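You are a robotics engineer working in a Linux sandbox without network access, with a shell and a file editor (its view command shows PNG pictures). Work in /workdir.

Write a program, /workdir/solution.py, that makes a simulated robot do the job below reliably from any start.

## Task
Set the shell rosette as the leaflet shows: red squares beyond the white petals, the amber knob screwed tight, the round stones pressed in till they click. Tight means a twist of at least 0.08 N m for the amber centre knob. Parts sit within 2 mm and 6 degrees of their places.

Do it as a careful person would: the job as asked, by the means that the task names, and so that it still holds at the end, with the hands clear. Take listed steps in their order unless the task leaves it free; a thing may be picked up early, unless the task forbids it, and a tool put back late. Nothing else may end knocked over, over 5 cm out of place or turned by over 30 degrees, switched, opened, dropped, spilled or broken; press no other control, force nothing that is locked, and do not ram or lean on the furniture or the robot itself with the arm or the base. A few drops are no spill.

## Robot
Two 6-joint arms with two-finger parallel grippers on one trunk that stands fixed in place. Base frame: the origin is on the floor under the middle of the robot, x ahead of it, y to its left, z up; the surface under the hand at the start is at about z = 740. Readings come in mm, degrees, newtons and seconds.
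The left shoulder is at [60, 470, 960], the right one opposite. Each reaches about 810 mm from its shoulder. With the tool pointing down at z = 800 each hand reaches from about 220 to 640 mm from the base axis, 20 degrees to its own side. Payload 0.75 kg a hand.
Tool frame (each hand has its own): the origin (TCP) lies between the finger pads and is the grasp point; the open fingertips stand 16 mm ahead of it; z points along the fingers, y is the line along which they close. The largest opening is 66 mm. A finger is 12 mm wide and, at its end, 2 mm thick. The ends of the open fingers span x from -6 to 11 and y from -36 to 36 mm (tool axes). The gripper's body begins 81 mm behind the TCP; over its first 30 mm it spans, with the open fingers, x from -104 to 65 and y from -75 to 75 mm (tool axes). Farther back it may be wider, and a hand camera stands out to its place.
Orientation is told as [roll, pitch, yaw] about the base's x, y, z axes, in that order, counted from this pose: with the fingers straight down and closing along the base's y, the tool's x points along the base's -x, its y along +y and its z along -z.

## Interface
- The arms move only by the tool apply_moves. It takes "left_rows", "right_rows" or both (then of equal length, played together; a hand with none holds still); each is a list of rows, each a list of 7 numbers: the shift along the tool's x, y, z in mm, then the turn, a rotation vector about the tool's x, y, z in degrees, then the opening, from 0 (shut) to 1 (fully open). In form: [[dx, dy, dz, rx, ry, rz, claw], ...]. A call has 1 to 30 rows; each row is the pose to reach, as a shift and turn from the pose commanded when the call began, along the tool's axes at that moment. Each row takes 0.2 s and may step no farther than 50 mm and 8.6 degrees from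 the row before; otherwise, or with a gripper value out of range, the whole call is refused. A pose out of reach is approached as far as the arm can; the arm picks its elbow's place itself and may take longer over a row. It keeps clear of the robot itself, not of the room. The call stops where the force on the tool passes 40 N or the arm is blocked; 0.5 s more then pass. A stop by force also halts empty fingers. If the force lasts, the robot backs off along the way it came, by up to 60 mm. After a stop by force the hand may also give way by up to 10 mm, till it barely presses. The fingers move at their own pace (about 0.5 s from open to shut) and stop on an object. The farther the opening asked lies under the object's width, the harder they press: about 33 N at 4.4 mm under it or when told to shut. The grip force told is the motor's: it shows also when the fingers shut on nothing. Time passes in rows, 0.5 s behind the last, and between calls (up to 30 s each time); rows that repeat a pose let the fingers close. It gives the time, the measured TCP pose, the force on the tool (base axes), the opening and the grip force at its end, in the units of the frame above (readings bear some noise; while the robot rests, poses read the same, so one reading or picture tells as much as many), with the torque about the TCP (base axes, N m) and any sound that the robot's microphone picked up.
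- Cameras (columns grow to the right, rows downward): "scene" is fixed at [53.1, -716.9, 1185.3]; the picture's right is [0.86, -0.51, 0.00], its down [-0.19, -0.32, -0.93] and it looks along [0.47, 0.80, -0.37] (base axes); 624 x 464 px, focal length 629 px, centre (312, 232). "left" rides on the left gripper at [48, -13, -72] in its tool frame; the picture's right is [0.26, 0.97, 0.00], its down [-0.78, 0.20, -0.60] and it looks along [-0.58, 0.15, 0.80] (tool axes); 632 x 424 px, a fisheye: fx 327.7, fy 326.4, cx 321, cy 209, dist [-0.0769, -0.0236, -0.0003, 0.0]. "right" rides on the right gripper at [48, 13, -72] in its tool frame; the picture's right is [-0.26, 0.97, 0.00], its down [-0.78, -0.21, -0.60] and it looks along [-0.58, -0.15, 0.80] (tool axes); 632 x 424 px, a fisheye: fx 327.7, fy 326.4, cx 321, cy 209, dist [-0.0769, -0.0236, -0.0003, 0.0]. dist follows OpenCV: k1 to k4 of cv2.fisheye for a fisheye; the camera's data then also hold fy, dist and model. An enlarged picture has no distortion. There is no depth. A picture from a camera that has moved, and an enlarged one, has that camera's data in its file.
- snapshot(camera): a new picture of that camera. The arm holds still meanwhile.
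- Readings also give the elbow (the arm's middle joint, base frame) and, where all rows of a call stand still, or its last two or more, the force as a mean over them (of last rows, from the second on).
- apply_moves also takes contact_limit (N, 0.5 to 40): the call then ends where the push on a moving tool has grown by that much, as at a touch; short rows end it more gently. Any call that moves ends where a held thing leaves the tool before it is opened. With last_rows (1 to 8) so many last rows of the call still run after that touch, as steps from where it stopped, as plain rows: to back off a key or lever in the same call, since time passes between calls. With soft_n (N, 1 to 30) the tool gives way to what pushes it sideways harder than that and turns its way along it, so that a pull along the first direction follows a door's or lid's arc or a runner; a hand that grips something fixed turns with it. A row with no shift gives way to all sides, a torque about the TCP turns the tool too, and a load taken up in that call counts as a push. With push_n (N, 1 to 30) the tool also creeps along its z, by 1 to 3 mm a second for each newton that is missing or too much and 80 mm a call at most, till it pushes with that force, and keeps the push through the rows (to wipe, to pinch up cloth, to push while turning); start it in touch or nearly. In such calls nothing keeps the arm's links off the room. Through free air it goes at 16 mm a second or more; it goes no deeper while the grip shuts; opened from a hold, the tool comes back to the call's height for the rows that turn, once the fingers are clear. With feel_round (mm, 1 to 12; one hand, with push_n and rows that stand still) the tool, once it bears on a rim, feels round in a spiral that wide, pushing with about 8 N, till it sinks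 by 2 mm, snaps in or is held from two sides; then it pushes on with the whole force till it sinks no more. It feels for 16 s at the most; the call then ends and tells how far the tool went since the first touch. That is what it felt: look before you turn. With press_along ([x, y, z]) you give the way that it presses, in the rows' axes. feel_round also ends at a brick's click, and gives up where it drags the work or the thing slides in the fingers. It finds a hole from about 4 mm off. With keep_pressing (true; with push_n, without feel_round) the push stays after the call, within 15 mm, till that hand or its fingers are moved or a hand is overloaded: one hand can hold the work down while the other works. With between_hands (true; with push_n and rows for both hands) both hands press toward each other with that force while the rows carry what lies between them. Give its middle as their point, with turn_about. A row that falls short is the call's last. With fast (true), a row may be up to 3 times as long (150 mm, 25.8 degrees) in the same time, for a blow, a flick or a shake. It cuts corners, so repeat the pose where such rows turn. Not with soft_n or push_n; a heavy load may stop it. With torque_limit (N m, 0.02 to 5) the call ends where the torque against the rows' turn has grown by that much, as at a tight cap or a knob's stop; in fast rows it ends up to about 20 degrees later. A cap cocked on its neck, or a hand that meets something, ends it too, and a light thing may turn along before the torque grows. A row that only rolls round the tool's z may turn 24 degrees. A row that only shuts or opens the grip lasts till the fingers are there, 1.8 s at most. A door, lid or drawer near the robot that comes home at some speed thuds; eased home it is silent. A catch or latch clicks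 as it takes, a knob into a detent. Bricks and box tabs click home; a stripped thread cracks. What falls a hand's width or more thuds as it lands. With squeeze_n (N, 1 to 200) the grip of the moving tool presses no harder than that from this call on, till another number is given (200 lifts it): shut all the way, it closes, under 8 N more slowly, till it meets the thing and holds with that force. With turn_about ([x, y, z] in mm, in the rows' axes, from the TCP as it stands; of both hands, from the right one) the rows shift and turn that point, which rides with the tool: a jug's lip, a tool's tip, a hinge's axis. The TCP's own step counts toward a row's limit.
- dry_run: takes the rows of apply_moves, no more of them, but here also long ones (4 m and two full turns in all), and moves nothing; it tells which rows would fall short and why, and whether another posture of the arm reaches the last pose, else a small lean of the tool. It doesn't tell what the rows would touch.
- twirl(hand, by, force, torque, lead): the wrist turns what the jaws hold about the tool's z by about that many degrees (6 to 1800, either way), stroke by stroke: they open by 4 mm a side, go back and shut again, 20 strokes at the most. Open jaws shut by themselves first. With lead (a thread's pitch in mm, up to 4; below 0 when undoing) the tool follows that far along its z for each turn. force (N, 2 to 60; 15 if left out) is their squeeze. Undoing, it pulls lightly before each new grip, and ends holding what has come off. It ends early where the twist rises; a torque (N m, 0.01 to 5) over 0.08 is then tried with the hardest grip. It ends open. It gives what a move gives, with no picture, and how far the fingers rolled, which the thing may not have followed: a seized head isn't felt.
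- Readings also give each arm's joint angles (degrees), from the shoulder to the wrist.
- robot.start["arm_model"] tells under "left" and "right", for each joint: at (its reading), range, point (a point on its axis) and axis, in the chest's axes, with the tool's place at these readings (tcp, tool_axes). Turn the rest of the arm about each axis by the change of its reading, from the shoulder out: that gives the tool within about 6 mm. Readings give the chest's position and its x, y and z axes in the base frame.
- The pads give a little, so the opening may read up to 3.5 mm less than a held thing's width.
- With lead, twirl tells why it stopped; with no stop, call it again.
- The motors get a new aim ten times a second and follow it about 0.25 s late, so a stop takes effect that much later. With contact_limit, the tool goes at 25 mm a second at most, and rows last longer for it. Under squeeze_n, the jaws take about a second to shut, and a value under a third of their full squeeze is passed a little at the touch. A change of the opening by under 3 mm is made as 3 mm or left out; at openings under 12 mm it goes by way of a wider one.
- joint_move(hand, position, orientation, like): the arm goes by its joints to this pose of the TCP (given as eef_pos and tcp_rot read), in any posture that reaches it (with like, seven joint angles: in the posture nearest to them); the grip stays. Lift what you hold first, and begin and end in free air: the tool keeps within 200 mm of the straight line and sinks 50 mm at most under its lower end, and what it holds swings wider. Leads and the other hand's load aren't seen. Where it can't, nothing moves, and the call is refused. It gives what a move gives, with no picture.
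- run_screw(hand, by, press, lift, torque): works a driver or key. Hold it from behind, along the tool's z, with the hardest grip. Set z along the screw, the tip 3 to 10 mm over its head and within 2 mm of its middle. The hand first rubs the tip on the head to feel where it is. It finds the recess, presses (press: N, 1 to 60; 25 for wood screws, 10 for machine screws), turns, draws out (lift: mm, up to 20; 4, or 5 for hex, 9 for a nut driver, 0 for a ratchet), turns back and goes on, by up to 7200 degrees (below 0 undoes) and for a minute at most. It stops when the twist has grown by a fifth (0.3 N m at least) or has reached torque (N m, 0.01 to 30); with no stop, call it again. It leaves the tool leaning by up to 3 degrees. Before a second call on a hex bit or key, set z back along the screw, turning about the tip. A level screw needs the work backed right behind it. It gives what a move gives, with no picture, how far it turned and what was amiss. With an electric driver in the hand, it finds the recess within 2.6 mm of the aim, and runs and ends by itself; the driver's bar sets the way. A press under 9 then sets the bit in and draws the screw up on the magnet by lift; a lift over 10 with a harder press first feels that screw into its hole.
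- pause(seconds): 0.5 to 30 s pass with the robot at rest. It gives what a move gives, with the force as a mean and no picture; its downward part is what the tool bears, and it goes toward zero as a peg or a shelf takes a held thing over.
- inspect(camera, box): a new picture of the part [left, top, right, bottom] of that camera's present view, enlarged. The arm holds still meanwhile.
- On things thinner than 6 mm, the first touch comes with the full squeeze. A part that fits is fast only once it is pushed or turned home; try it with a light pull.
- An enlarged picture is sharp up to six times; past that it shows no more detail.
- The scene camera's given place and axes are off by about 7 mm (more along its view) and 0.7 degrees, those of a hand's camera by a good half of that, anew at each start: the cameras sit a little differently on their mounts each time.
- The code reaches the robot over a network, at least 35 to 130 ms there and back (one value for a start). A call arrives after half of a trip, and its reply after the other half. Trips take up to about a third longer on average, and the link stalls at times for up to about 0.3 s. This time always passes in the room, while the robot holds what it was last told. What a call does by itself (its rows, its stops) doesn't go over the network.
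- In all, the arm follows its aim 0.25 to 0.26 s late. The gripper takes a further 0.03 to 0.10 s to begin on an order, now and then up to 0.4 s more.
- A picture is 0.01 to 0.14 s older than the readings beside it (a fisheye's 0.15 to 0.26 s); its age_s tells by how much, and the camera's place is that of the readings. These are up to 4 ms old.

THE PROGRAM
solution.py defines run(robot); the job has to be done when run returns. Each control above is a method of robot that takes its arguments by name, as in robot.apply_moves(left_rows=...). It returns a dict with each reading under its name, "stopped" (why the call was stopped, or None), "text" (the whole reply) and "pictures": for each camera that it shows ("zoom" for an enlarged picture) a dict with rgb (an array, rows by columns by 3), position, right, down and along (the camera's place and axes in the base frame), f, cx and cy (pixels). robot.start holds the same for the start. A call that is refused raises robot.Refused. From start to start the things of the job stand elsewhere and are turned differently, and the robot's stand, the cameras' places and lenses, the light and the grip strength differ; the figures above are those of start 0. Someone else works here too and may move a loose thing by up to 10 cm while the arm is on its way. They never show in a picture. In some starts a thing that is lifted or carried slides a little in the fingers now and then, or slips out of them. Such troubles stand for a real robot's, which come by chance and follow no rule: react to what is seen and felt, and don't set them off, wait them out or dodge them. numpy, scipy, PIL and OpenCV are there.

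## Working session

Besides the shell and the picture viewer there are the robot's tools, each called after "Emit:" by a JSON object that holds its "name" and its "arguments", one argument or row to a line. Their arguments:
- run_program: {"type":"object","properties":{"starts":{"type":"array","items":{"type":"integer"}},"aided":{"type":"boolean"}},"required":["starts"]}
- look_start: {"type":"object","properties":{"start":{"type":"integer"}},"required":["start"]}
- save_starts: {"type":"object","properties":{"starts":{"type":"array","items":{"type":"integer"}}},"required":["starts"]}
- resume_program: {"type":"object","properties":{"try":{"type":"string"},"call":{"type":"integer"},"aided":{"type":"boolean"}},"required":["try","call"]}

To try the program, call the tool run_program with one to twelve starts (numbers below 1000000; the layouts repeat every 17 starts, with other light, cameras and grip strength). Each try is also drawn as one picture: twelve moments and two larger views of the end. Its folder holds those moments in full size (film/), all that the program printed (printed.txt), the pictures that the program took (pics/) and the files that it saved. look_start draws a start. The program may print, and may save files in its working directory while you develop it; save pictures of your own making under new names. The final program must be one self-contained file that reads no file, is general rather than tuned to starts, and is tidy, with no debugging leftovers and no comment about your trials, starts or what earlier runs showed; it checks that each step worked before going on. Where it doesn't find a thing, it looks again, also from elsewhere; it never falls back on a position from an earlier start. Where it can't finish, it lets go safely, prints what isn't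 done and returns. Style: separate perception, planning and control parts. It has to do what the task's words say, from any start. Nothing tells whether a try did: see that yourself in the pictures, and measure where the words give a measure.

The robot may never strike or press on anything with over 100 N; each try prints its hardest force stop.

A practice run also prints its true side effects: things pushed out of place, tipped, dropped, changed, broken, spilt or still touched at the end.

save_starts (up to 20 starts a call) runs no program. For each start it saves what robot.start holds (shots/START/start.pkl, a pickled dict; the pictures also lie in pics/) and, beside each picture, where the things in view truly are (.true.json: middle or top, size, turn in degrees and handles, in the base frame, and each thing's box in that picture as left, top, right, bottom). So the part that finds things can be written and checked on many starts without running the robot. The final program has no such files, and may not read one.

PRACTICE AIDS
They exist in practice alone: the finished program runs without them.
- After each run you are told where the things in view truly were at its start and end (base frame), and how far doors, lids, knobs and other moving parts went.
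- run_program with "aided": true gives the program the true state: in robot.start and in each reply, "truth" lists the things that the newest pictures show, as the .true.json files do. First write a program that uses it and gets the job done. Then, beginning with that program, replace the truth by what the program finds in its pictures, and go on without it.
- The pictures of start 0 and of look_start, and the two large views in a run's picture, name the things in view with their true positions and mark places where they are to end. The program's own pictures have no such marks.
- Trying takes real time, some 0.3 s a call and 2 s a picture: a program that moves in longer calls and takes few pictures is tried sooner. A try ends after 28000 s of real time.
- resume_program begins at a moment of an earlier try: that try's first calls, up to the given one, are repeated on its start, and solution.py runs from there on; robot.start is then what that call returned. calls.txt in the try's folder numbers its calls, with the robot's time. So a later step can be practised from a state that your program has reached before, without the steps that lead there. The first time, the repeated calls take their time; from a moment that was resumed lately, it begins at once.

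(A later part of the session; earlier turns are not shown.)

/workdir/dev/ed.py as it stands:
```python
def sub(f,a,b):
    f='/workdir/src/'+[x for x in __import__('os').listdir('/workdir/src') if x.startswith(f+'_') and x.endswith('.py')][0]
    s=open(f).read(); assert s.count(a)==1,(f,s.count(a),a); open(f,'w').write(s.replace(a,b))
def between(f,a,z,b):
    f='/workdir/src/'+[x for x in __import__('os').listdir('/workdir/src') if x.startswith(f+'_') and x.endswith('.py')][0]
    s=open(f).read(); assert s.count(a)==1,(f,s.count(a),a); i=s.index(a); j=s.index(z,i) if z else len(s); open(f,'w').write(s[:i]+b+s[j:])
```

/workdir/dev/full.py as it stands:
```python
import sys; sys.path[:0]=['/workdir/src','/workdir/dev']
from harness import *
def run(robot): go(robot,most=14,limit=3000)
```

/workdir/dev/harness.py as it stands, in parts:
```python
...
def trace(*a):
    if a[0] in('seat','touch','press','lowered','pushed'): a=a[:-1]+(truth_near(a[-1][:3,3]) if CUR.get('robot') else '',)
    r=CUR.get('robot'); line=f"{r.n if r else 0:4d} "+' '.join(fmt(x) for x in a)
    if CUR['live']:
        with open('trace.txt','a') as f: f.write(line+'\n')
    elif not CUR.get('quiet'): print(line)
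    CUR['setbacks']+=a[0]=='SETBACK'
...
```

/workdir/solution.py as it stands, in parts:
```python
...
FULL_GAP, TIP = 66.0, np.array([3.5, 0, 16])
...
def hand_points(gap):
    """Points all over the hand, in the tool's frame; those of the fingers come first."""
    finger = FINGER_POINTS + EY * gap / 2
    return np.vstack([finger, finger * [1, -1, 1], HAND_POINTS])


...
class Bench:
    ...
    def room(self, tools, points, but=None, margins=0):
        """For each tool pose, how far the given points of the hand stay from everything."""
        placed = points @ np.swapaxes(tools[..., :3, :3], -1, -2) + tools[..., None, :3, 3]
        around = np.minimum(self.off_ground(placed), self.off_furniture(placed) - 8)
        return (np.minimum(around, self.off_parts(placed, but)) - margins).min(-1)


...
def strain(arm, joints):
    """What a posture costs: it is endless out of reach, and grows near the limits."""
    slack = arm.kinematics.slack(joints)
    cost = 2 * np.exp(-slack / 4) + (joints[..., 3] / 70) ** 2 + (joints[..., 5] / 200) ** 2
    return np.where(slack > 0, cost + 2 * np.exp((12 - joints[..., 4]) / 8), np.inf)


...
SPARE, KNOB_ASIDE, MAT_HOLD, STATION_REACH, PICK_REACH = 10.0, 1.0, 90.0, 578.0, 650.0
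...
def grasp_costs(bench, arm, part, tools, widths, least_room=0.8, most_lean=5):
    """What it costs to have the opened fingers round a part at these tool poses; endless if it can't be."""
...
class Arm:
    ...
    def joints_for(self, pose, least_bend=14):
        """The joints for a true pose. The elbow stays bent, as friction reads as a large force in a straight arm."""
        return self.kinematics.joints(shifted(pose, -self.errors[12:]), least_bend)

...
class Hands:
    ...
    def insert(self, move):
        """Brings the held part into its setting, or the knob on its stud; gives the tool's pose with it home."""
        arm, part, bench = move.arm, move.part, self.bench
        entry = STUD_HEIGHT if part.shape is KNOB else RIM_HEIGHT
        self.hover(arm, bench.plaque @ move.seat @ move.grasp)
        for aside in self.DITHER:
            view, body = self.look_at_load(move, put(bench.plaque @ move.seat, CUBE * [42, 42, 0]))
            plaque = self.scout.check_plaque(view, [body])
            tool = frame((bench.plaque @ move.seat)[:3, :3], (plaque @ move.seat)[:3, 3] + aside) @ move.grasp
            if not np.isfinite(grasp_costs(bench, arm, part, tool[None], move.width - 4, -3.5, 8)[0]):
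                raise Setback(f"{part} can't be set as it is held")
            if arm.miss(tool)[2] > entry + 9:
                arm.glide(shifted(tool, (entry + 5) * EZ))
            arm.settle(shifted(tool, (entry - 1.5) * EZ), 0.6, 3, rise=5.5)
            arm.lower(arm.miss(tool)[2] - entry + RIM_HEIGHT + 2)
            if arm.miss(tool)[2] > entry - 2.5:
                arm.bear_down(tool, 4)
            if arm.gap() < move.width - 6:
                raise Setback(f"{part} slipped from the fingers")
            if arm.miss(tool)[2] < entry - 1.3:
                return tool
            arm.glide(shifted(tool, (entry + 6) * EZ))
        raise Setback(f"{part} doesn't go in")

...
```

View /workdir/tmp/a.png

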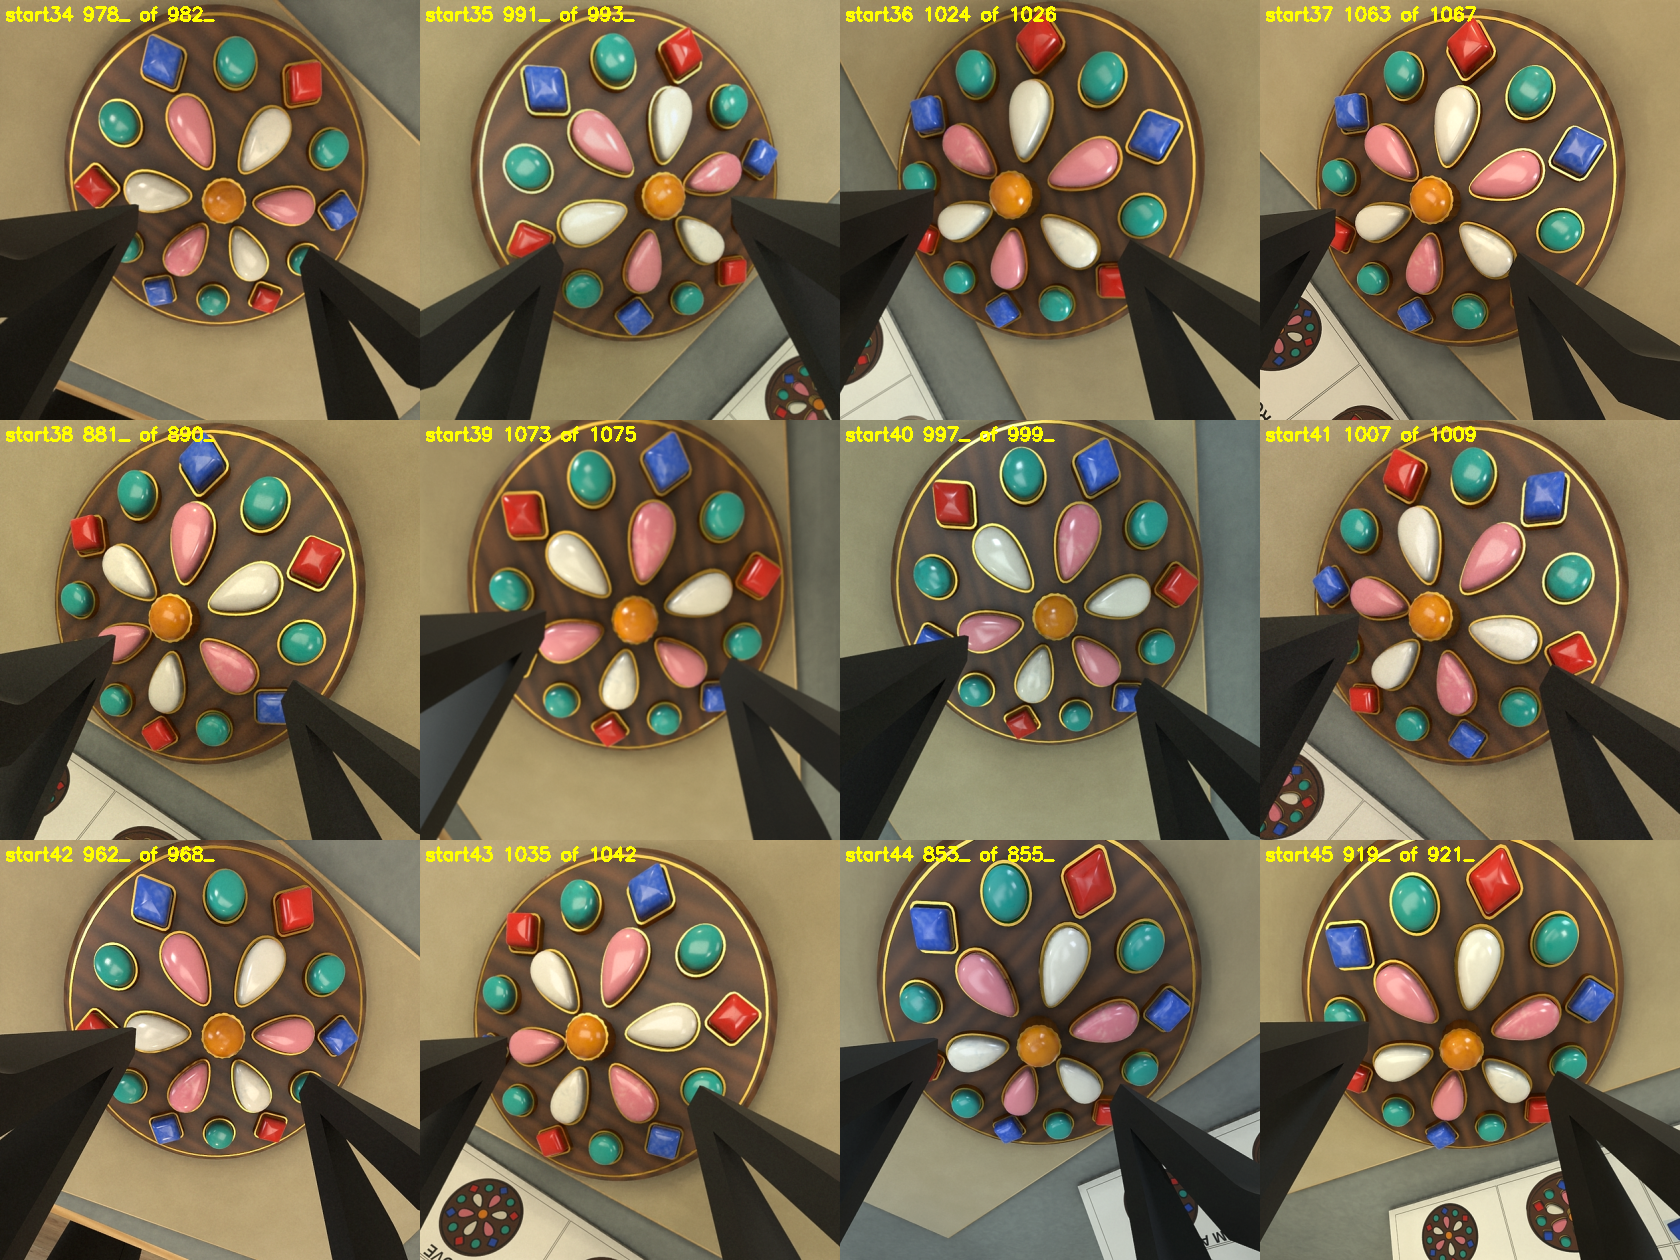

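View /workdir/tmp/b.png

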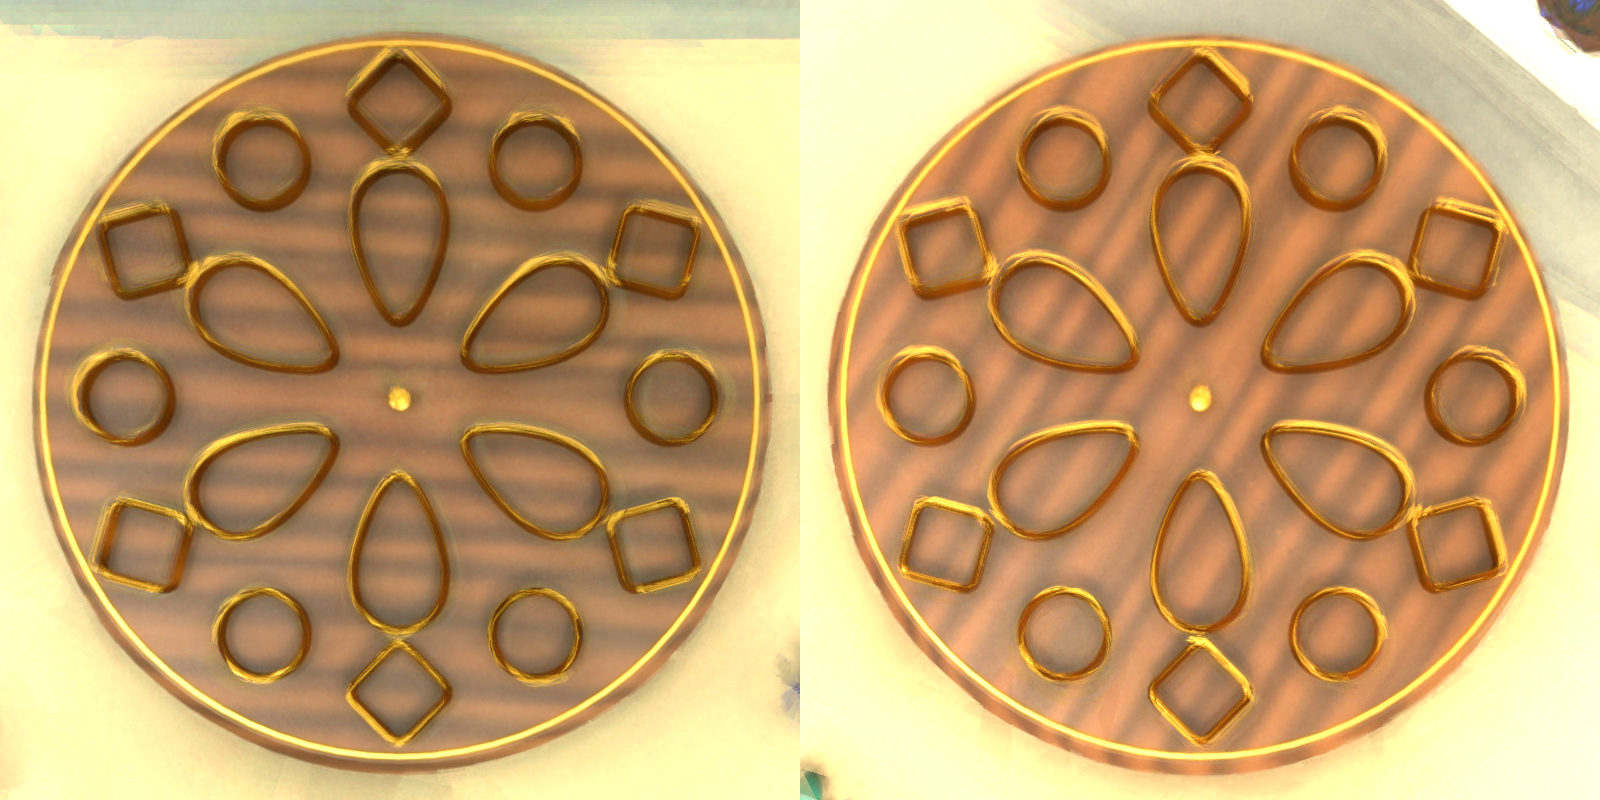

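```bash
cd /workdir; cp solution.py tmp/built_035.py; cat > /tmp/e.py <<'EOF'
import sys; sys.path.insert(0,'/workdir/dev')
from ed import *
sub('h','''            if not np.isfinite(grasp_costs(bench, arm, part, tool[None], move.width - 4, -3.5, 8)[0]):
''','''            trace("as held", arm.joints_for(tool), strain(arm, arm.joints_for(tool)), np.degrees(np.arcsin(tool[2, 1])), bench.room(tool, hand_points(move.width - 4 + SPARE), part, 0.05 * (TIP[2] - hand_points(move.width - 4 + SPARE)[:, 2])))
            if not np.isfinite(grasp_costs(bench, arm, part, tool[None], move.width - 4, -3.5, 8)[0]):
''')
EOF
python3 /tmp/e.py; cp dev/full.py solution.py
```

```text
(no output)
```

Emit:
{"name": "run_program", "arguments": {
  "starts": [37,41,43,46,47,48,49,50,51,52,53,54],
  "aided": true
}}

```text
start 37: the program ran to its end; ended at 1877 s after 962 calls; force stops 0; side effects: none; picture: runs/036_start37/film.png
truly, at the start (base frame, mm): round plaque middle [556.0, 55.0, 764.0], turned 179.0 degrees; white shell petal middle [477.0, 358.0, 757.0], turned 13.0 degrees; red square stone middle [484.0, -204.0, 757.0], turned -130.0 degrees; pink shell petal middle [417.0, 272.0, 757.0], turned 171.0 degrees; blue square stone middle [404.0, -96.0, 757.0], turned 124.0 degrees; white shell petal middle [439.0, 312.0, 757.0], turned 9.0 degrees; red square stone middle [419.0, -246.0, 757.0], turned -125.0 degrees; pink shell petal middle [591.0, 277.0, 757.0], turned 96.0 degrees; blue square stone middle [600.0, -100.0, 757.0], turned -160.0 degrees; white shell petal middle [564.0, 370.0, 756.0], turned 112.0 degrees; red square stone middle [531.0, -245.0, 757.0], turned -14.0 degrees; pink shell petal middle [524.0, 262.0, 757.0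], turned 168.0 degrees; blue square stone middle [451.0, -113.0, 757.0], turned 178.0 degrees; teal round stone middle [355.0, 168.0, 757.0], turned 179.0 degrees; teal round stone middle [332.0, 115.0, 757.0], turned 166.0 degrees; teal round stone middle [388.0, 95.0, 757.0], turned 133.0 degrees
truly, at the end (base frame, mm): round plaque middle [518.0, 111.0, 764.0], turned -176.0 degrees; white shell petal middle [482.0, 87.0, 777.0], turned -146.0 degrees; red square stone middle [450.0, 65.0, 777.0], turned -101.0 degrees; pink shell petal middle [553.0, 134.0, 777.0], turned 33.0 degrees; blue square stone middle [585.0, 156.0, 777.0], turned -11.0 degrees; white shell petal middle [556.0, 91.0, 777.0], turned -26.0 degrees; red square stone middle [591.0, 74.0, 777.0], turned -161.0 degrees; pink shell petal middle [521.0, 68.0, 777.0], turned -86.0 degrees; blue square stone middle [444.0, 146.0, 777.0], turned -161.0 degrees; white shell petal middle [515.0, 153.0, 777.0], turned 93.0 degrees; red square stone middle [512.0, 192.0, 777.0], turned 49.0 degrees; pink shell petal middle [479.0, 130.0, 777.0], turned 154.0 degrees; blue square stone middle [523.0, 29.0, 777.0], turned 139.0 degrees; teal round stone middle [442.0, 105.0, 777.0], turned 180.0 degrees; teal round stone middle [551.0, 179.0, 777.0], turned -162.0 degrees; teal round stone middle [475.0, 174.0, 777.0], turned 107.0 degrees
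Setback: the plaque isn't where it was seen.
Setback: the white petal can't be set as it is held.
The rosette is set.
real 1058

start 41: the program ran to its end; ended at 2019 s after 1079 calls; force stops 0; side effects: none; picture: runs/036_start41/film.png
truly, at the start (base frame, mm): round plaque middle [537.0, 49.0, 764.0], turned -87.0 degrees; white shell petal middle [488.0, 292.0, 757.0], turned 67.0 degrees; red square stone middle [488.0, -203.0, 757.0], turned -33.0 degrees; pink shell petal middle [421.0, 183.0, 757.0], turned -121.0 degrees; blue square stone middle [426.0, -158.0, 757.0], turned -58.0 degrees; white shell petal middle [429.0, 324.0, 757.0], turned 175.0 degrees; red square stone middle [453.0, -264.0, 757.0], turned 74.0 degrees; pink shell petal middle [633.0, 211.0, 757.0], turned -69.0 degrees; blue square stone middle [618.0, -172.0, 757.0], turned -59.0 degrees; white shell petal middle [618.0, 347.0, 757.0], turned -122.0 degrees; red square stone middle [617.0, -253.0, 757.0], turned 80.0 degrees; pink shell petal middle [512.0, 190.0, 757.0], turned 163.0 degrees; blue square stone middle [564.0, -171.0, 757.0], turned 20.0 degrees; teal round stone middle [369.0, 140.0, 757.0], turned -135.0 degrees; teal round stone middle [320.0, 112.0, 747.0], turned 93.0 degrees; teal round stone middle [374.0, 96.0, 757.0], turned -87.0 degrees
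truly, at the end (base frame, mm): round plaque middle [538.0, 50.0, 764.0], turned -89.0 degrees; white shell petal middle [516.0, 87.0, 777.0], turned 120.0 degrees; red square stone middle [498.0, -21.0, 777.0], turned -74.0 degrees; pink shell petal middle [559.0, 87.0, 777.0], turned 61.0 degrees; blue square stone middle [578.0, 122.0, 777.0], turned 106.0 degrees; white shell petal middle [517.0, 13.0, 777.0], turned -120.0 degrees; red square stone middle [496.0, 121.0, 777.0], turned 166.0 degrees; pink shell petal middle [560.0, 14.0, 777.0], turned -59.0 degrees; blue square stone middle [579.0, -20.0, 777.0], turned -14.0 degrees; white shell petal middle [580.0, 51.0, 777.0], turned 0.0 degrees; red square stone middle [620.0, 51.0, 777.0], turned 136.0 degrees; pink shell petal middle [495.0, 50.0, 777.0], turned -179.0 degrees; blue square stone middle [456.0, 50.0, 777.0], turned 46.0 degrees; teal round stone middle [537.0, 126.0, 777.0], turned -159.0 degrees; teal round stone middle [603.0, 89.0, 777.0], turned 62.0 degrees; teal round stone middle [472.0, 12.0, 777.0], turned -126.0 degrees
Setback: the pink petal slipped from the fingers.
Setback: the arm was stopped on its way or lost its load.
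The rosette is set.
real 1164

start 43: the program ran to its end; ended at 2910 s after 1500 calls; force stops 3, the hardest at 40 N; side effects: none; picture: runs/036_start43/film.png
truly, at the start (base frame, mm): round plaque middle [487.0, 22.0, 764.0], turned -89.0 degrees; white shell petal middle [414.0, 357.0, 747.0], turned 15.0 degrees; red square stone middle [507.0, -184.0, 757.0], turned 124.0 degrees; pink shell petal middle [395.0, 200.0, 757.0], turned -9.0 degrees; blue square stone middle [365.0, -114.0, 757.0], turned 50.0 degrees; white shell petal middle [357.0, 260.0, 757.0], turned 31.0 degrees; red square stone middle [387.0, -167.0, 757.0], turned 172.0 degrees; pink shell petal middle [545.0, 202.0, 757.0], turned -1.0 degrees; blue square stone middle [567.0, -124.0, 757.0], turned 35.0 degrees; white shell petal middle [578.0, 269.0, 757.0], turned 124.0 degrees; red square stone middle [571.0, -260.0, 757.0], turned 164.0 degrees; pink shell petal middle [468.0, 183.0, 757.0], turned 142.0 degrees; blue square stone middle [504.0, -137.0, 757.0], turned 127.0 degrees; teal round stone middle [287.0, 172.0, 757.0], turned 143.0 degrees; teal round stone middle [320.0, 98.0, 757.0], turned 83.0 degrees; teal round stone middle [277.0, 35.0, 752.0], turned 31.0 degrees
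truly, at the end (base frame, mm): round plaque middle [452.0, 53.0, 764.0], turned -100.0 degrees; white shell petal middle [494.0, 47.0, 780.0], turned -3.0 degrees; red square stone middle [426.0, 128.0, 782.0], turned 155.0 degrees; pink shell petal middle [480.0, 86.0, 777.0], turned 51.0 degrees; blue square stone middle [481.0, -23.0, 777.0], turned 65.0 degrees; white shell petal middle [438.0, 93.0, 777.0], turned 110.0 degrees; red square stone middle [401.0, -10.0, 778.0], turned -86.0 degrees; pink shell petal middle [467.0, 13.0, 777.0], turned -70.0 degrees; blue square stone middle [505.0, 116.0, 777.0], turned -175.0 degrees; white shell petal middle [425.0, 20.0, 777.0], turned -130.0 degrees; red square stone middle [618.0, 28.0, 749.0], turned -36.0 degrees; pink shell petal middle [411.0, 61.0, 777.0], turned 170.0 degrees; blue square stone middle [378.0, 48.0, 782.0], turned -55.0 degrees; teal round stone middle [381.0, 27.0, 777.0], turned 132.0 degrees; teal round stone middle [465.0, 128.0, 777.0], turned 48.0 degrees; teal round stone middle [440.0, -21.0, 777.0], turned -67.0 degrees
Setback: the blue square can't be set as it is held.
Setback: the teal round stone doesn't sit in its setting.
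Setback: the plaque isn't where it was seen.
Setback: the teal round stone isn't where it was seen.
Setback: the arm was stopped on its way or lost its load.
Setback: the blue square doesn't sit in its setting.
Setback: the blue square isn't where it was seen.
Setback: there is no way to grip the blue square.
Setback: the blue square doesn't sit in its setting.
Setback: the blue square isn't where it was seen.
Setback: the white petal doesn't sit in its setting.
Setback: the fingers don't get down round their aim.
Setback: the fingers don't get down round their aim.
Setback: the fingers didn't close as they should.
Setback: the blue square doesn't sit in its setting.
enough
real 1686

start 46: the program ran to its end; ended at 1815 s after 960 calls; force stops 0; side effects: none; picture: runs/036_start46/film.png
truly, at the start (base frame, mm): round plaque middle [580.0, -23.0, 764.0], turned -90.0 degrees; white shell petal middle [510.0, 286.0, 757.0], turned -62.0 degrees; red square stone middle [529.0, -249.0, 757.0], turned 49.0 degrees; pink shell petal middle [475.0, 159.0, 757.0], turned -135.0 degrees; blue square stone middle [490.0, -203.0, 757.0], turned -105.0 degrees; white shell petal middle [476.0, 225.0, 757.0], turned -20.0 degrees; red square stone middle [490.0, -268.0, 757.0], turned -98.0 degrees; pink shell petal middle [624.0, 170.0, 757.0], turned 82.0 degrees; blue square stone middle [660.0, -191.0, 757.0], turned 52.0 degrees; white shell petal middle [632.0, 284.0, 757.0], turned 64.0 degrees; red square stone middle [678.0, -275.0, 757.0], turned 155.0 degrees; pink shell petal middle [556.0, 209.0, 757.0], turned -49.0 degrees; blue square stone middle [587.0, -218.0, 757.0], turned -79.0 degrees; teal round stone middle [367.0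, 189.0, 747.0], turned 174.0 degrees; teal round stone middle [390.0, 106.0, 757.0], turned 0.0 degrees; teal round stone middle [412.0, 52.0, 757.0], turned -64.0 degrees
truly, at the end (base frame, mm): round plaque middle [578.0, -19.0, 764.0], turned -79.0 degrees; white shell petal middle [550.0, 14.0, 777.0], turned 131.0 degrees; red square stone middle [552.0, -97.0, 777.0], turned 26.0 degrees; pink shell petal middle [607.0, -51.0, 777.0], turned -49.0 degrees; blue square stone middle [633.0, -80.0, 777.0], turned 176.0 degrees; white shell petal middle [565.0, -59.0, 777.0], turned -109.0 degrees; red square stone middle [524.0, 43.0, 777.0], turned -4.0 degrees; pink shell petal middle [536.0, -27.0, 777.0], turned -169.0 degrees; blue square stone middle [605.0, 58.0, 777.0], turned 26.0 degrees; white shell petal middle [621.0, -10.0, 777.0], turned 11.0 degrees; red square stone middle [658.0, -3.0, 777.0], turned -124.0 degrees; pink shell petal middle [592.0, 22.0, 777.0], turned 71.0 degrees; blue square stone middle [498.0, -35.0, 777.0], turned -34.0 degrees; teal round stone middle [507.0, 6.0, 777.0], turned 128.0 degrees; teal round stone middle [636.0, 31.0, 777.0], turned 49.0 degrees; teal round stone middle [564.0, 56.0, 777.0], turned -63.0 degrees
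The rosette is set.
real 1086

start 47: the program ran to its end; ended at 1622 s after 844 calls; force stops 0; side effects: none; picture: runs/036_start47/film.png
truly, at the start (base frame, mm): round plaque middle [480.0, 27.0, 764.0], turned -90.0 degrees; white shell petal middle [465.0, 282.0, 757.0], turned 5.0 degrees; red square stone middle [460.0, -218.0, 757.0], turned -84.0 degrees; pink shell petal middle [412.0, 182.0, 757.0], turned 114.0 degrees; blue square stone middle [407.0, -139.0, 757.0], turned 32.0 degrees; white shell petal middle [436.0, 352.0, 753.0], turned 88.0 degrees; red square stone middle [424.0, -234.0, 757.0], turned -108.0 degrees; pink shell petal middle [579.0, 186.0, 757.0], turned -149.0 degrees; blue square stone middle [581.0, -153.0, 757.0], turned -75.0 degrees; white shell petal middle [615.0, 318.0, 753.0], turned -23.0 degrees; red square stone middle [568.0, -224.0, 757.0], turned 176.0 degrees; pink shell petal middle [465.0, 207.0, 757.0], turned 175.0 degrees; blue square stone middle [531.0, -117.0, 757.0], turned -31.0 degrees; teal round stone middle [305.0, 206.0, 757.0], turned 0.0 degrees; teal round stone middle [290.0, 157.0, 757.0], turned 84.0 degrees; teal round stone middle [285.0, 97.0, 757.0], turned -55.0 degrees
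truly, at the end (base frame, mm): round plaque middle [483.0, 27.0, 764.0], turned -87.0 degrees; white shell petal middle [525.0, 30.0, 777.0], turned 3.0 degrees; red square stone middle [446.0, -46.0, 777.0], turned -71.0 degrees; pink shell petal middle [440.0, 25.0, 777.0], turned -177.0 degrees; blue square stone middle [528.0, -42.0, 777.0], turned 79.0 degrees; white shell petal middle [459.0, 63.0, 777.0], turned 123.0 degrees; red square stone middle [437.0, 95.0, 777.0], turned -102.0 degrees; pink shell petal middle [507.0, -8.0, 777.0], turned -56.0 degrees; blue square stone middle [519.0, 100.0, 777.0], turned -71.0 degrees; white shell petal middle [464.0, -11.0, 777.0], turned -117.0 degrees; red square stone middle [565.0, 32.0, 777.0], turned -131.0 degrees; pink shell petal middle [502.0, 66.0, 777.0], turned 63.0 degrees; blue square stone middle [401.0, 22.0, 777.0], turned -42.0 degrees; teal round stone middle [551.0, -7.0, 777.0], turned 51.0 degrees; teal round stone middle [488.0, -49.0, 777.0], turned 31.0 degrees; teal round stone middle [478.0, 103.0, 777.0], turned -58.0 degrees
Setback: the teal round stone doesn't lie as it was seen.
Setback: the teal round stone isn't where it was seen.
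Setback: the pink petal doesn't sit in its setting.
The rosette is set.
real 930

start 48: the program ran to its end; ended at 1761 s after 893 calls; force stops 0; side effects: none; picture: runs/036_start48/film.png
truly, at the start (base frame, mm): round plaque middle [530.0, 77.0, 764.0], turned -90.0 degrees; white shell petal middle [516.0, 356.0, 757.0], turned 76.0 degrees; red square stone middle [510.0, -168.0, 757.0], turned -84.0 degrees; pink shell petal middle [440.0, 257.0, 757.0], turned -10.0 degrees; blue square stone middle [403.0, -81.0, 757.0], turned 116.0 degrees; white shell petal middle [440.0, 332.0, 757.0], turned 10.0 degrees; red square stone middle [460.0, -198.0, 757.0], turned 117.0 degrees; pink shell petal middle [659.0, 247.0, 754.0], turned -38.0 degrees; blue square stone middle [623.0, -93.0, 757.0], turned -134.0 degrees; white shell petal middle [603.0, 309.0, 757.0], turned -39.0 degrees; red square stone middle [628.0, -255.0, 749.0], turned 37.0 degrees; pink shell petal middle [515.0, 257.0, 757.0], turned 175.0 degrees; blue square stone middle [561.0, -146.0, 757.0], turned 174.0 degrees; teal round stone middle [352.0, 272.0, 757.0], turned 26.0 degrees; teal round stone middle [351.0, 206.0, 757.0], turned 15.0 degrees; teal round stone middle [346.0, 148.0, 757.0], turned 24.0 degrees
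truly, at the end (base frame, mm): round plaque middle [530.0, 76.0, 764.0], turned -90.0 degrees; white shell petal middle [508.0, 112.0, 777.0], turned 121.0 degrees; red square stone middle [490.0, 4.0, 777.0], turned -75.0 degrees; pink shell petal middle [551.0, 113.0, 777.0], turned 61.0 degrees; blue square stone middle [572.0, 5.0, 777.0], turned 166.0 degrees; white shell petal middle [509.0, 39.0, 777.0], turned -120.0 degrees; red square stone middle [488.0, 146.0, 777.0], turned 166.0 degrees; pink shell petal middle [552.0, 39.0, 777.0], turned -59.0 degrees; blue square stone middle [571.0, 147.0, 777.0], turned -165.0 degrees; white shell petal middle [573.0, 76.0, 777.0], turned 0.0 degrees; red square stone middle [612.0, 76.0, 777.0], turned 45.0 degrees; pink shell petal middle [487.0, 75.0, 777.0], turned -179.0 degrees; blue square stone middle [449.0, 74.0, 777.0], turned -135.0 degrees; teal round stone middle [531.0, 0.0, 777.0], turned -56.0 degrees; teal round stone middle [465.0, 37.0, 777.0], turned 8.0 degrees; teal round stone middle [530.0, 152.0, 777.0], turned 46.0 degrees
The rosette is set.
real 979

start 49: the program ran to its end; ended at 1723 s after 899 calls; force stops 0; side effects: none; picture: runs/036_start49/film.png
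truly, at the start (base frame, mm): round plaque middle [500.0, -41.0, 764.0], turned -92.0 degrees; white shell petal middle [450.0, 293.0, 747.0], turned 0.0 degrees; red square stone middle [494.0, -266.0, 757.0], turned 40.0 degrees; pink shell petal middle [376.0, 118.0, 757.0], turned -22.0 degrees; blue square stone middle [408.0, -200.0, 757.0], turned -61.0 degrees; white shell petal middle [358.0, 237.0, 757.0], turned 44.0 degrees; red square stone middle [404.0, -250.0, 757.0], turned 34.0 degrees; pink shell petal middle [564.0, 155.0, 757.0], turned -150.0 degrees; blue square stone middle [532.0, -225.0, 757.0], turned -75.0 degrees; white shell petal middle [542.0, 243.0, 757.0], turned 159.0 degrees; red square stone middle [528.0, -327.0, 757.0], turned -133.0 degrees; pink shell petal middle [442.0, 114.0, 757.0], turned 31.0 degrees; blue square stone middle [497.0, -227.0, 757.0], turned 110.0 degrees; teal round stone middle [313.0, 135.0, 757.0], turned -89.0 degrees; teal round stone middle [299.0, 84.0, 757.0], turned -124.0 degrees; teal round stone middle [326.0, -8.0, 757.0], turned 90.0 degrees
truly, at the end (base frame, mm): round plaque middle [500.0, -40.0, 764.0], turned -87.0 degrees; white shell petal middle [542.0, -37.0, 777.0], turned 3.0 degrees; red square stone middle [455.0, 29.0, 777.0], turned 78.0 degrees; pink shell petal middle [519.0, -1.0, 777.0], turned 63.0 degrees; blue square stone middle [418.0, -43.0, 777.0], turned -42.0 degrees; white shell petal middle [476.0, -3.0, 777.0], turned 123.0 degrees; red square stone middle [462.0, -112.0, 777.0], turned 18.0 degrees; pink shell petal middle [457.0, -41.0, 777.0], turned -178.0 degrees; blue square stone middle [537.0, 33.0, 777.0], turned -162.0 degrees; white shell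 petal middle [480.0, -77.0, 777.0], turned -118.0 degrees; red square stone middle [581.0, -36.0, 777.0], turned -132.0 degrees; pink shell petal middle [523.0, -75.0, 777.0], turned -58.0 degrees; blue square stone middle [544.0, -109.0, 777.0], turned 168.0 degrees; teal round stone middle [432.0, -5.0, 777.0], turned -75.0 degrees; teal round stone middle [496.0, 36.0, 777.0], turned -146.0 degrees; teal round stone middle [436.0, -81.0, 777.0], turned 110.0 degrees
Setback: the blue square can't be set as it is held.
The rosette is set.
real 1002

start 50: the program ran to its end; ended at 1260 s after 610 calls; force stops 0; side effects: none; picture: runs/036_start50/film.png
truly, at the start (base frame, mm): round plaque middle [531.0, -8.0, 764.0], turned -90.0 degrees; white shell petal middle [517.0, 247.0, 757.0], turned 5.0 degrees; red square stone middle [562.0, -346.0, 747.0], turned 4.0 degrees; pink shell petal middle [442.0, 172.0, 757.0], turned -10.0 degrees; blue square stone middle [474.0, -221.0, 757.0], turned -115.0 degrees; white shell petal middle [438.0, 274.0, 757.0], turned 113.0 degrees; red square stone middle [413.0, -275.0, 757.0], turned 159.0 degrees; pink shell petal middle [632.0, 146.0, 757.0], turned -4.0 degrees; blue square stone middle [587.0, -168.0, 757.0], turned 120.0 degrees; white shell petal middle [583.0, 191.0, 757.0], turned -149.0 degrees; red square stone middle [587.0, -279.0, 757.0], turned -115.0 degrees; pink shell petal middle [517.0, 172.0, 757.0], turned 175.0 degrees; blue square stone middle [502.0, -179.0, 757.0], turned -87.0 degrees; teal round stone middle [372.0, 163.0, 757.0], turned -90.0 degrees; teal round stone middle [391.0, 114.0, 757.0], turned -19.0 degrees; teal round stone middle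 [386.0, 58.0, 757.0], turned -28.0 degrees
truly, at the end (base frame, mm): round plaque middle [422.0, 50.0, 764.0], turned -93.0 degrees; white shell petal middle [501.0, 239.0, 760.0], turned 25.0 degrees; red square stone middle [562.0, -346.0, 747.0], turned 4.0 degrees; pink shell petal middle [441.0, 173.0, 757.0], turned -10.0 degrees; blue square stone middle [474.0, -220.0, 757.0], turned -115.0 degrees; white shell petal middle [357.0, 209.0, 760.0], turned 134.0 degrees; red square stone middle [413.0, -274.0, 757.0], turned 159.0 degrees; pink shell petal middle [631.0, 146.0, 757.0], turned -4.0 degrees; white shell petal middle [402.0, 88.0, 777.0], turned 117.0 degrees; red square stone middle [586.0, -279.0, 757.0], turned -115.0 degrees; pink shell petal middle [516.0, 173.0, 757.0], turned 175.0 degrees; teal round stone middle [371.0, 163.0, 757.0], turned -90.0 degrees; teal round stone middle [401.0, 186.0, 757.0], turned -31.0 degrees; teal round stone middle [402.0, 219.0, 757.0], turned -5.0 degrees; teal round stone middle [353.0, -70.0, 757.0], turned 109.0 degrees; teal round stone middle [351.0, -106.0, 757.0], turned -104.0 degrees
enough
real 736

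start 51: the program ran to its end; ended at 1985 s after 1103 calls; force stops 0; side effects: none; picture: runs/036_start51/film.png
truly, at the start (base frame, mm): round plaque middle [480.0, 35.0, 764.0], turned -91.0 degrees; white shell petal middle [447.0, 304.0, 757.0], turned 28.0 degrees; red square stone middle [499.0, -203.0, 757.0], turned 156.0 degrees; pink shell petal middle [375.0, 183.0, 757.0], turned 178.0 degrees; blue square stone middle [390.0, -97.0, 757.0], turned -70.0 degrees; white shell petal middle [358.0, 278.0, 757.0], turned -176.0 degrees; red square stone middle [383.0, -266.0, 757.0], turned -121.0 degrees; pink shell petal middle [551.0, 190.0, 757.0], turned -59.0 degrees; blue square stone middle [553.0, -134.0, 757.0], turned -77.0 degrees; white shell petal middle [581.0, 249.0, 757.0], turned 47.0 degrees; red square stone middle [516.0, -313.0, 747.0], turned -7.0 degrees; pink shell petal middle [435.0, 211.0, 757.0], turned -24.0 degrees; blue square stone middle [462.0, -116.0, 757.0], turned 70.0 degrees; teal round stone middle [324.0, 237.0, 757.0], turned -94.0 degrees; teal round stone middle [321.0, 150.0, 757.0], turned -91.0 degrees; teal round stone middle [289.0, 108.0, 757.0], turned 10.0 degrees
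truly, at the end (base frame, mm): round plaque middle [368.0, -5.0, 770.0], turned -90.0 degrees; white shell petal middle [411.0, -4.0, 782.0], turned 0.0 degrees; red square stone middle [299.0, -133.0, 757.0], turned 136.0 degrees; pink shell petal middle [326.0, -5.0, 785.0], turned -179.0 degrees; blue square stone middle [404.0, -167.0, 757.0], turned -61.0 degrees; white shell petal middle [347.0, -42.0, 786.0], turned -120.0 degrees; red square stone middle [328.0, -76.0, 789.0], turned -165.0 degrees; pink shell petal middle [390.0, -42.0, 785.0], turned -59.0 degrees; blue square stone middle [552.0, -133.0, 757.0], turned -77.0 degrees; white shell petal middle [347.0, 32.0, 782.0], turned 121.0 degrees; red square stone middle [516.0, -313.0, 747.0], turned -7.0 degrees; pink shell petal middle [390.0, 33.0, 780.0], turned 60.0 degrees; blue square stone middle [461.0, -115.0, 757.0], turned 70.0 degrees; teal round stone middle [303.0, -43.0, 788.0], turned -104.0 degrees; teal round stone middle [434.0, 34.0, 779.0], turned -145.0 degrees; teal round stone middle [302.0, 33.0, 783.0], turned 25.0 degrees
Setback: the teal round stone doesn't lie as it was seen.
Setback: the plaque isn't where it was seen.
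Setback: the plaque is nowhere to be seen.
Setback: the plaque isn't where it was seen.
Setback: the plaque is nowhere to be seen.
Setback: the red square doesn't go home.
Setback: the plaque is nowhere to be seen.
Setback: the red square doesn't lie as it was seen.
Setback: the red square doesn't lie as it was seen.
Setback: the red square doesn't lie as it was seen.
Setback: the red square doesn't lie as it was seen.
Setback: the red square doesn't lie as it was seen.
Setback: the red square doesn't go home.
Setback: the fingers didn't close as they should.
Setback: the red square doesn't lie as it was seen.
Setback: the plaque is nowhere to be seen.
enough
real 1317

start 52: the program ran to its end; ended at 1817 s after 930 calls; force stops 0; side effects: none; picture: runs/036_start52/film.png
truly, at the start (base frame, mm): round plaque middle [530.0, -23.0, 764.0], turned -90.0 degrees; white shell petal middle [515.0, 232.0, 757.0], turned 5.0 degrees; red square stone middle [505.0, -245.0, 757.0], turned 140.0 degrees; pink shell petal middle [455.0, 139.0, 757.0], turned -115.0 degrees; blue square stone middle [468.0, -226.0, 757.0], turned 100.0 degrees; white shell petal middle [440.0, 232.0, 757.0], turned 10.0 degrees; red square stone middle [435.0, -360.0, 747.0], turned 162.0 degrees; pink shell petal middle [621.0, 124.0, 757.0], turned -30.0 degrees; blue square stone middle [584.0, -181.0, 757.0], turned 90.0 degrees; white shell petal middle [594.0, 205.0, 757.0], turned -29.0 degrees; red square stone middle [614.0, -296.0, 757.0], turned 45.0 degrees; pink shell petal middle [515.0, 157.0, 757.0], turned 175.0 degrees; blue square stone middle [510.0, -203.0, 757.0], turned -91.0 degrees; teal round stone middle [393.0, 104.0, 757.0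], turned 167.0 degrees; teal round stone middle [300.0, 66.0, 747.0], turned -107.0 degrees; teal round stone middle [314.0, 23.0, 750.0], turned 87.0 degrees
truly, at the end (base frame, mm): round plaque middle [530.0, -20.0, 764.0], turned -91.0 degrees; white shell petal middle [573.0, -20.0, 777.0], turned -1.0 degrees; red square stone middle [488.0, -90.0, 777.0], turned 104.0 degrees; pink shell petal middle [551.0, 17.0, 777.0], turned 59.0 degrees; blue square stone middle [569.0, -92.0, 777.0], turned 164.0 degrees; white shell petal middle [508.0, -56.0, 777.0], turned -121.0 degrees; red square stone middle [489.0, 52.0, 777.0], turned 164.0 degrees; pink shell petal middle [550.0, -57.0, 777.0], turned -61.0 degrees; blue square stone middle [448.0, -19.0, 777.0], turned 134.0 degrees; white shell petal middle [509.0, 18.0, 777.0], turned 119.0 degrees; red square stone middle [612.0, -21.0, 777.0], turned 44.0 degrees; pink shell petal middle [487.0, -19.0, 777.0], turned 180.0 degrees; blue square stone middle [571.0, 51.0, 777.0], turned -166.0 degrees; teal round stone middle [531.0, 56.0, 777.0], turned 174.0 degrees; teal round stone middle [595.0, -59.0, 777.0], turned 44.0 degrees; teal round stone middle [596.0, 17.0, 777.0], turned 114.0 degrees
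The rosette is set.
real 1010

start 53: the program ran to its end; ended at 1765 s after 897 calls; force stops 0; side effects: none; picture: runs/036_start53/film.png
truly, at the start (base frame, mm): round plaque middle [556.0, -1.0, 764.0], turned -96.0 degrees; white shell petal middle [514.0, 261.0, 757.0], turned 43.0 degrees; red square stone middle [530.0, -224.0, 757.0], turned -68.0 degrees; pink shell petal middle [443.0, 192.0, 757.0], turned 26.0 degrees; blue square stone middle [459.0, -204.0, 757.0], turned -87.0 degrees; white shell petal middle [410.0, 271.0, 757.0], turned 69.0 degrees; red square stone middle [406.0, -276.0, 757.0], turned 113.0 degrees; pink shell petal middle [610.0, 243.0, 757.0], turned 163.0 degrees; blue square stone middle [568.0, -179.0, 757.0], turned -44.0 degrees; white shell petal middle [609.0, 326.0, 757.0], turned 86.0 degrees; red square stone middle [587.0, -275.0, 757.0], turned 87.0 degrees; pink shell petal middle [515.0, 207.0, 757.0], turned 175.0 degrees; blue square stone middle [505.0, -183.0, 757.0], turned 34.0 degrees; teal round stone middle [386.0, 184.0, 757.0], turned -163.0 degrees; teal round stone middle [312.0, 152.0, 750.0], turned 97.0 degrees; teal round stone middle [387.0, 135.0, 757.0], turned 63.0 degrees
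truly, at the end (base frame, mm): round plaque middle [554.0, -3.0, 764.0], turned -97.0 degrees; white shell petal middle [537.0, 37.0, 777.0], turned 113.0 degrees; red square stone middle [504.0, -68.0, 777.0], turned -83.0 degrees; pink shell petal middle [579.0, 31.0, 777.0], turned 53.0 degrees; blue square stone middle [585.0, -79.0, 777.0], turned -22.0 degrees; white shell petal middle [528.0, -37.0, 777.0], turned -128.0 degrees; red square stone middle [521.0, 72.0, 777.0], turned 158.0 degrees; pink shell petal middle [570.0, -42.0, 777.0], turned -67.0 degrees; blue square stone middle [603.0, 62.0, 777.0], turned -82.0 degrees; white shell petal middle [596.0, -8.0, 777.0], turned -7.0 degrees; red square stone middle [635.0, -13.0, 777.0], turned 128.0 degrees; pink shell petal middle [511.0, 3.0, 777.0], turned 172.0 degrees; blue square stone middle [473.0, 7.0, 777.0], turned 38.0 degrees; teal round stone middle [563.0, 72.0, 777.0], turned -143.0 degrees; teal round stone middle [614.0, -49.0, 777.0], turned -7.0 degrees; teal round stone middle [544.0, -78.0, 777.0], turned 49.0 degrees
The rosette is set.
real 1043

start 54: the program ran to its end; ended at 1760 s after 917 calls; force stops 0; side effects: none; picture: runs/036_start54/film.png
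truly, at the start (base frame, mm): round plaque middle [556.0, 55.0, 764.0], turned 179.0 degrees; white shell petal middle [477.0, 358.0, 757.0], turned 13.0 degrees; red square stone middle [484.0, -204.0, 757.0], turned -130.0 degrees; pink shell petal middle [417.0, 272.0, 757.0], turned 171.0 degrees; blue square stone middle [404.0, -96.0, 757.0], turned 124.0 degrees; white shell petal middle [439.0, 312.0, 757.0], turned 9.0 degrees; red square stone middle [419.0, -246.0, 757.0], turned -125.0 degrees; pink shell petal middle [591.0, 277.0, 757.0], turned 96.0 degrees; blue square stone middle [600.0, -100.0, 757.0], turned -160.0 degrees; white shell petal middle [564.0, 370.0, 756.0], turned 112.0 degrees; red square stone middle [531.0, -245.0, 757.0], turned -14.0 degrees; pink shell petal middle [524.0, 262.0, 757.0], turned 168.0 degrees; blue square stone middle [451.0, -113.0, 757.0], turned 178.0 degrees; teal round stone middle [355.0, 168.0, 757.0], turned 179.0 degrees; teal round stone middle [332.0, 115.0, 757.0], turned 166.0 degrees; teal round stone middle [388.0, 95.0, 757.0], turned 133.0 degrees
truly, at the end (base frame, mm): round plaque middle [555.0, 55.0, 764.0], turned 179.0 degrees; white shell petal middle [554.0, 12.0, 777.0], turned -92.0 degrees; red square stone middle [552.0, -27.0, 777.0], turned -136.0 degrees; pink shell petal middle [517.0, 34.0, 777.0], turned -151.0 degrees; blue square stone middle [556.0, 137.0, 777.0], turned 44.0 degrees; white shell petal middle [592.0, 75.0, 777.0], turned 29.0 degrees; red square stone middle [484.0, 97.0, 777.0], turned -76.0 degrees; pink shell petal middle [591.0, 32.0, 777.0], turned -32.0 degrees; blue square stone middle [624.0, 12.0, 777.0], turned -166.0 degrees; white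 shell petal middle [518.0, 77.0, 777.0], turned 149.0 degrees; red square stone middle [626.0, 94.0, 777.0], turned 74.0 degrees; pink shell petal middle [555.0, 97.0, 777.0], turned 89.0 degrees; blue square stone middle [483.0, 15.0, 777.0], turned 164.0 degrees; teal round stone middle [479.0, 56.0, 777.0], turned -177.0 degrees; teal round stone middle [594.0, 120.0, 777.0], turned -167.0 degrees; teal round stone middle [518.0, 121.0, 777.0], turned -90.0 degrees
Setback: the pink petal doesn't sit in its setting.
The rosette is set.
real 1047
```

```bash
cd /workdir; cat dev/ctx.sh; grep -E "====|SETBACK|plan |!!|station|dragged|found" runs/036_start50/trace.txt | cut -c1-150 | tail -52
```

```text
#!/bin/bash
# ctx.sh RUN lo hi
awk -v lo=$2 -v hi=$3 '$1>=lo && $1<=hi' /workdir/runs/$1/trace.txt | grep -v -E " (settled|plaque) " | cut -c1-${4:-120}
 126 station [-104.0 48.0 0.0]
 126 ==== teal [394.4 114.2 757.7] 0 0
 128 plan left False tilt 0.00 0.00
 141 station [-104.0 48.0 0.0]
 141 ==== drag [-104.0 48.0 0.0] right 25.00
 153 dragged [-3.4 4.2 -1.4] 5.20 [3.4 5.0 -1.6]
 158 ==== amber [362.7 -237.4 764.1] 0 1
 160 plan right False tilt 39.99 41.00
 175 ==== amber [359.3 -235.9 765.4] 1 1
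 177 plan right False tilt 0.00 0.00
 191 ==== amber [470.7 -94.6 764.6] 2 1
 193 plan left False tilt 39.99 34.00
 209 ==== amber [356.4 209.5 765.9] 3 1
 211 plan left True tilt 0.02 0.00
 321 !! None stopped in row 15 (left hand): the torque grew by the amount asked; the commanded pose is 
 343 ==== white [587.8 188.0 757.7] 0 3
 347 plan left True tilt 10.01 10.00
 363 ==== press left 2.50
 373 ==== white [439.3 275.9 757.7] 0 2
 375 plan left False tilt 40.00 41.09
 388 ==== white [523.4 246.7 757.7] 0 2
 390 plan left False tilt 40.00 34.12
 407 ==== white [528.4 260.0 765.3] 1 2
 409 plan topple left 0.00
 417 ==== white [445.2 275.5 762.4] 1 2
 419 plan topple left 0.00
 426 ==== white [452.1 288.6 762.4] 2 2
 431 plan left False tilt 0.00 0.00
 445 ==== white [520.8 247.7 762.6] 2 2
 447 plan left False tilt 40.00 41.09
 462 ==== white [510.3 258.4 763.4] 3 2
 464 plan topple left 0.00
 471 ==== white [356.9 276.3 762.0] 3 2
 473 plan topple left 0.00
 480 ==== white [365.2 291.6 762.3] 4 2
 482 plan left False tilt 40.01 41.09
 495 ==== white [503.3 244.5 762.9] 4 2
 497 plan left False tilt 40.00 41.09
 513 ==== white [510.1 259.0 763.4] 5 2
 517 plan topple left 0.00
 524 ==== white [360.0 276.0 762.5] 5 2
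 526 plan topple left 0.00
 533 ==== white [351.9 262.4 761.9] 6 2
 535 plan left False tilt 0.00 0.00
 549 ==== white [502.4 245.5 762.8] 6 2
 551 plan left False tilt 40.00 41.09
 569 ==== white [509.6 257.6 763.2] 7 2
 573 plan topple left 0.00
 580 ==== white [356.7 211.0 761.3] 7 2
 582 plan left False tilt 0.00 0.00
 595 ==== white [357.9 276.0 761.7] 8 2
 597 plan left False tilt 0.00 0.00
```

```bash
cd /workdir; grep -E "====|SETBACK|plan |!!|station|dragged|found" runs/036_start51/trace.txt | cut -c1-150 | awk '$1>640' | head -40
```

```text
 645 ==== teal [349.5 -67.8 757.8] 5 1
 647 station [-72.0 -64.0 0.0]
 647 ==== blue [390.1 -95.2 757.7] 0 0
 649 plan right False tilt 0.00 0.00
 662 station [-72.0 -64.0 0.0]
 662 ==== drag [-72.0 -64.0 0.0] left 5.00
 674 dragged [-6.1 -5.0 0.5] 26.60 [-5.2 9.1 -4.1]
 679 ==== teal [349.9 -67.9 756.3] 6 1
 684 plan right True tilt 0.00 0.00
 692 !! pop 
 693 SETBACK the plaque isn't where it was seen
 710 SETBACK the plaque is nowhere to be seen
 712 found plaque [-3.3 -7.7 0.0 0.0 0.0 0.4]
 732 found plaque [0.3 -0.5 0.0 0.0 0.0 -0.0]
 732 ==== teal [301.7 -157.9 759.9] 7 1
 734 plan right True tilt 0.01 0.00
 742 SETBACK the plaque isn't where it was seen
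 759 SETBACK the plaque is nowhere to be seen
 763 found plaque [-0.4 0.4 0.0 0.0 0.0 0.0]
 773 found plaque [0.2 -0.4 0.0 0.0 0.0 0.0]
 773 ==== teal [301.4 -157.1 759.5] 8 1
 775 plan right True tilt 0.01 0.00
 788 !! snap 
 791 ==== red [499.2 -200.5 757.7] 0 3
 793 plan right True tilt 0.01 0.00
 807 ==== press right 0.00
 833 SETBACK the red square doesn't go home
 850 SETBACK the plaque is nowhere to be seen
 858 found plaque [1.5 2.9 0.0 0.0 0.0 0.5]
 858 ==== red [322.2 -82.0 776.7] 1 3
 860 plan right True tilt 0.00 0.00
 862 SETBACK the red square doesn't lie as it was seen
 878 found plaque [-0.0 0.1 0.0 0.0 0.0 -0.1]
 878 ==== red [333.9 -85.4 776.8] 2 3
 886 plan right False tilt 0.00 0.00
 889 SETBACK the red square doesn't lie as it was seen
 901 found plaque [0.2 0.3 0.0 0.0 0.0 0.1]
 901 ==== red [315.5 -76.4 776.8] 3 3
 910 plan right False tilt 0.00 0.00
 912 SETBACK the red square doesn't lie as it was seen
```

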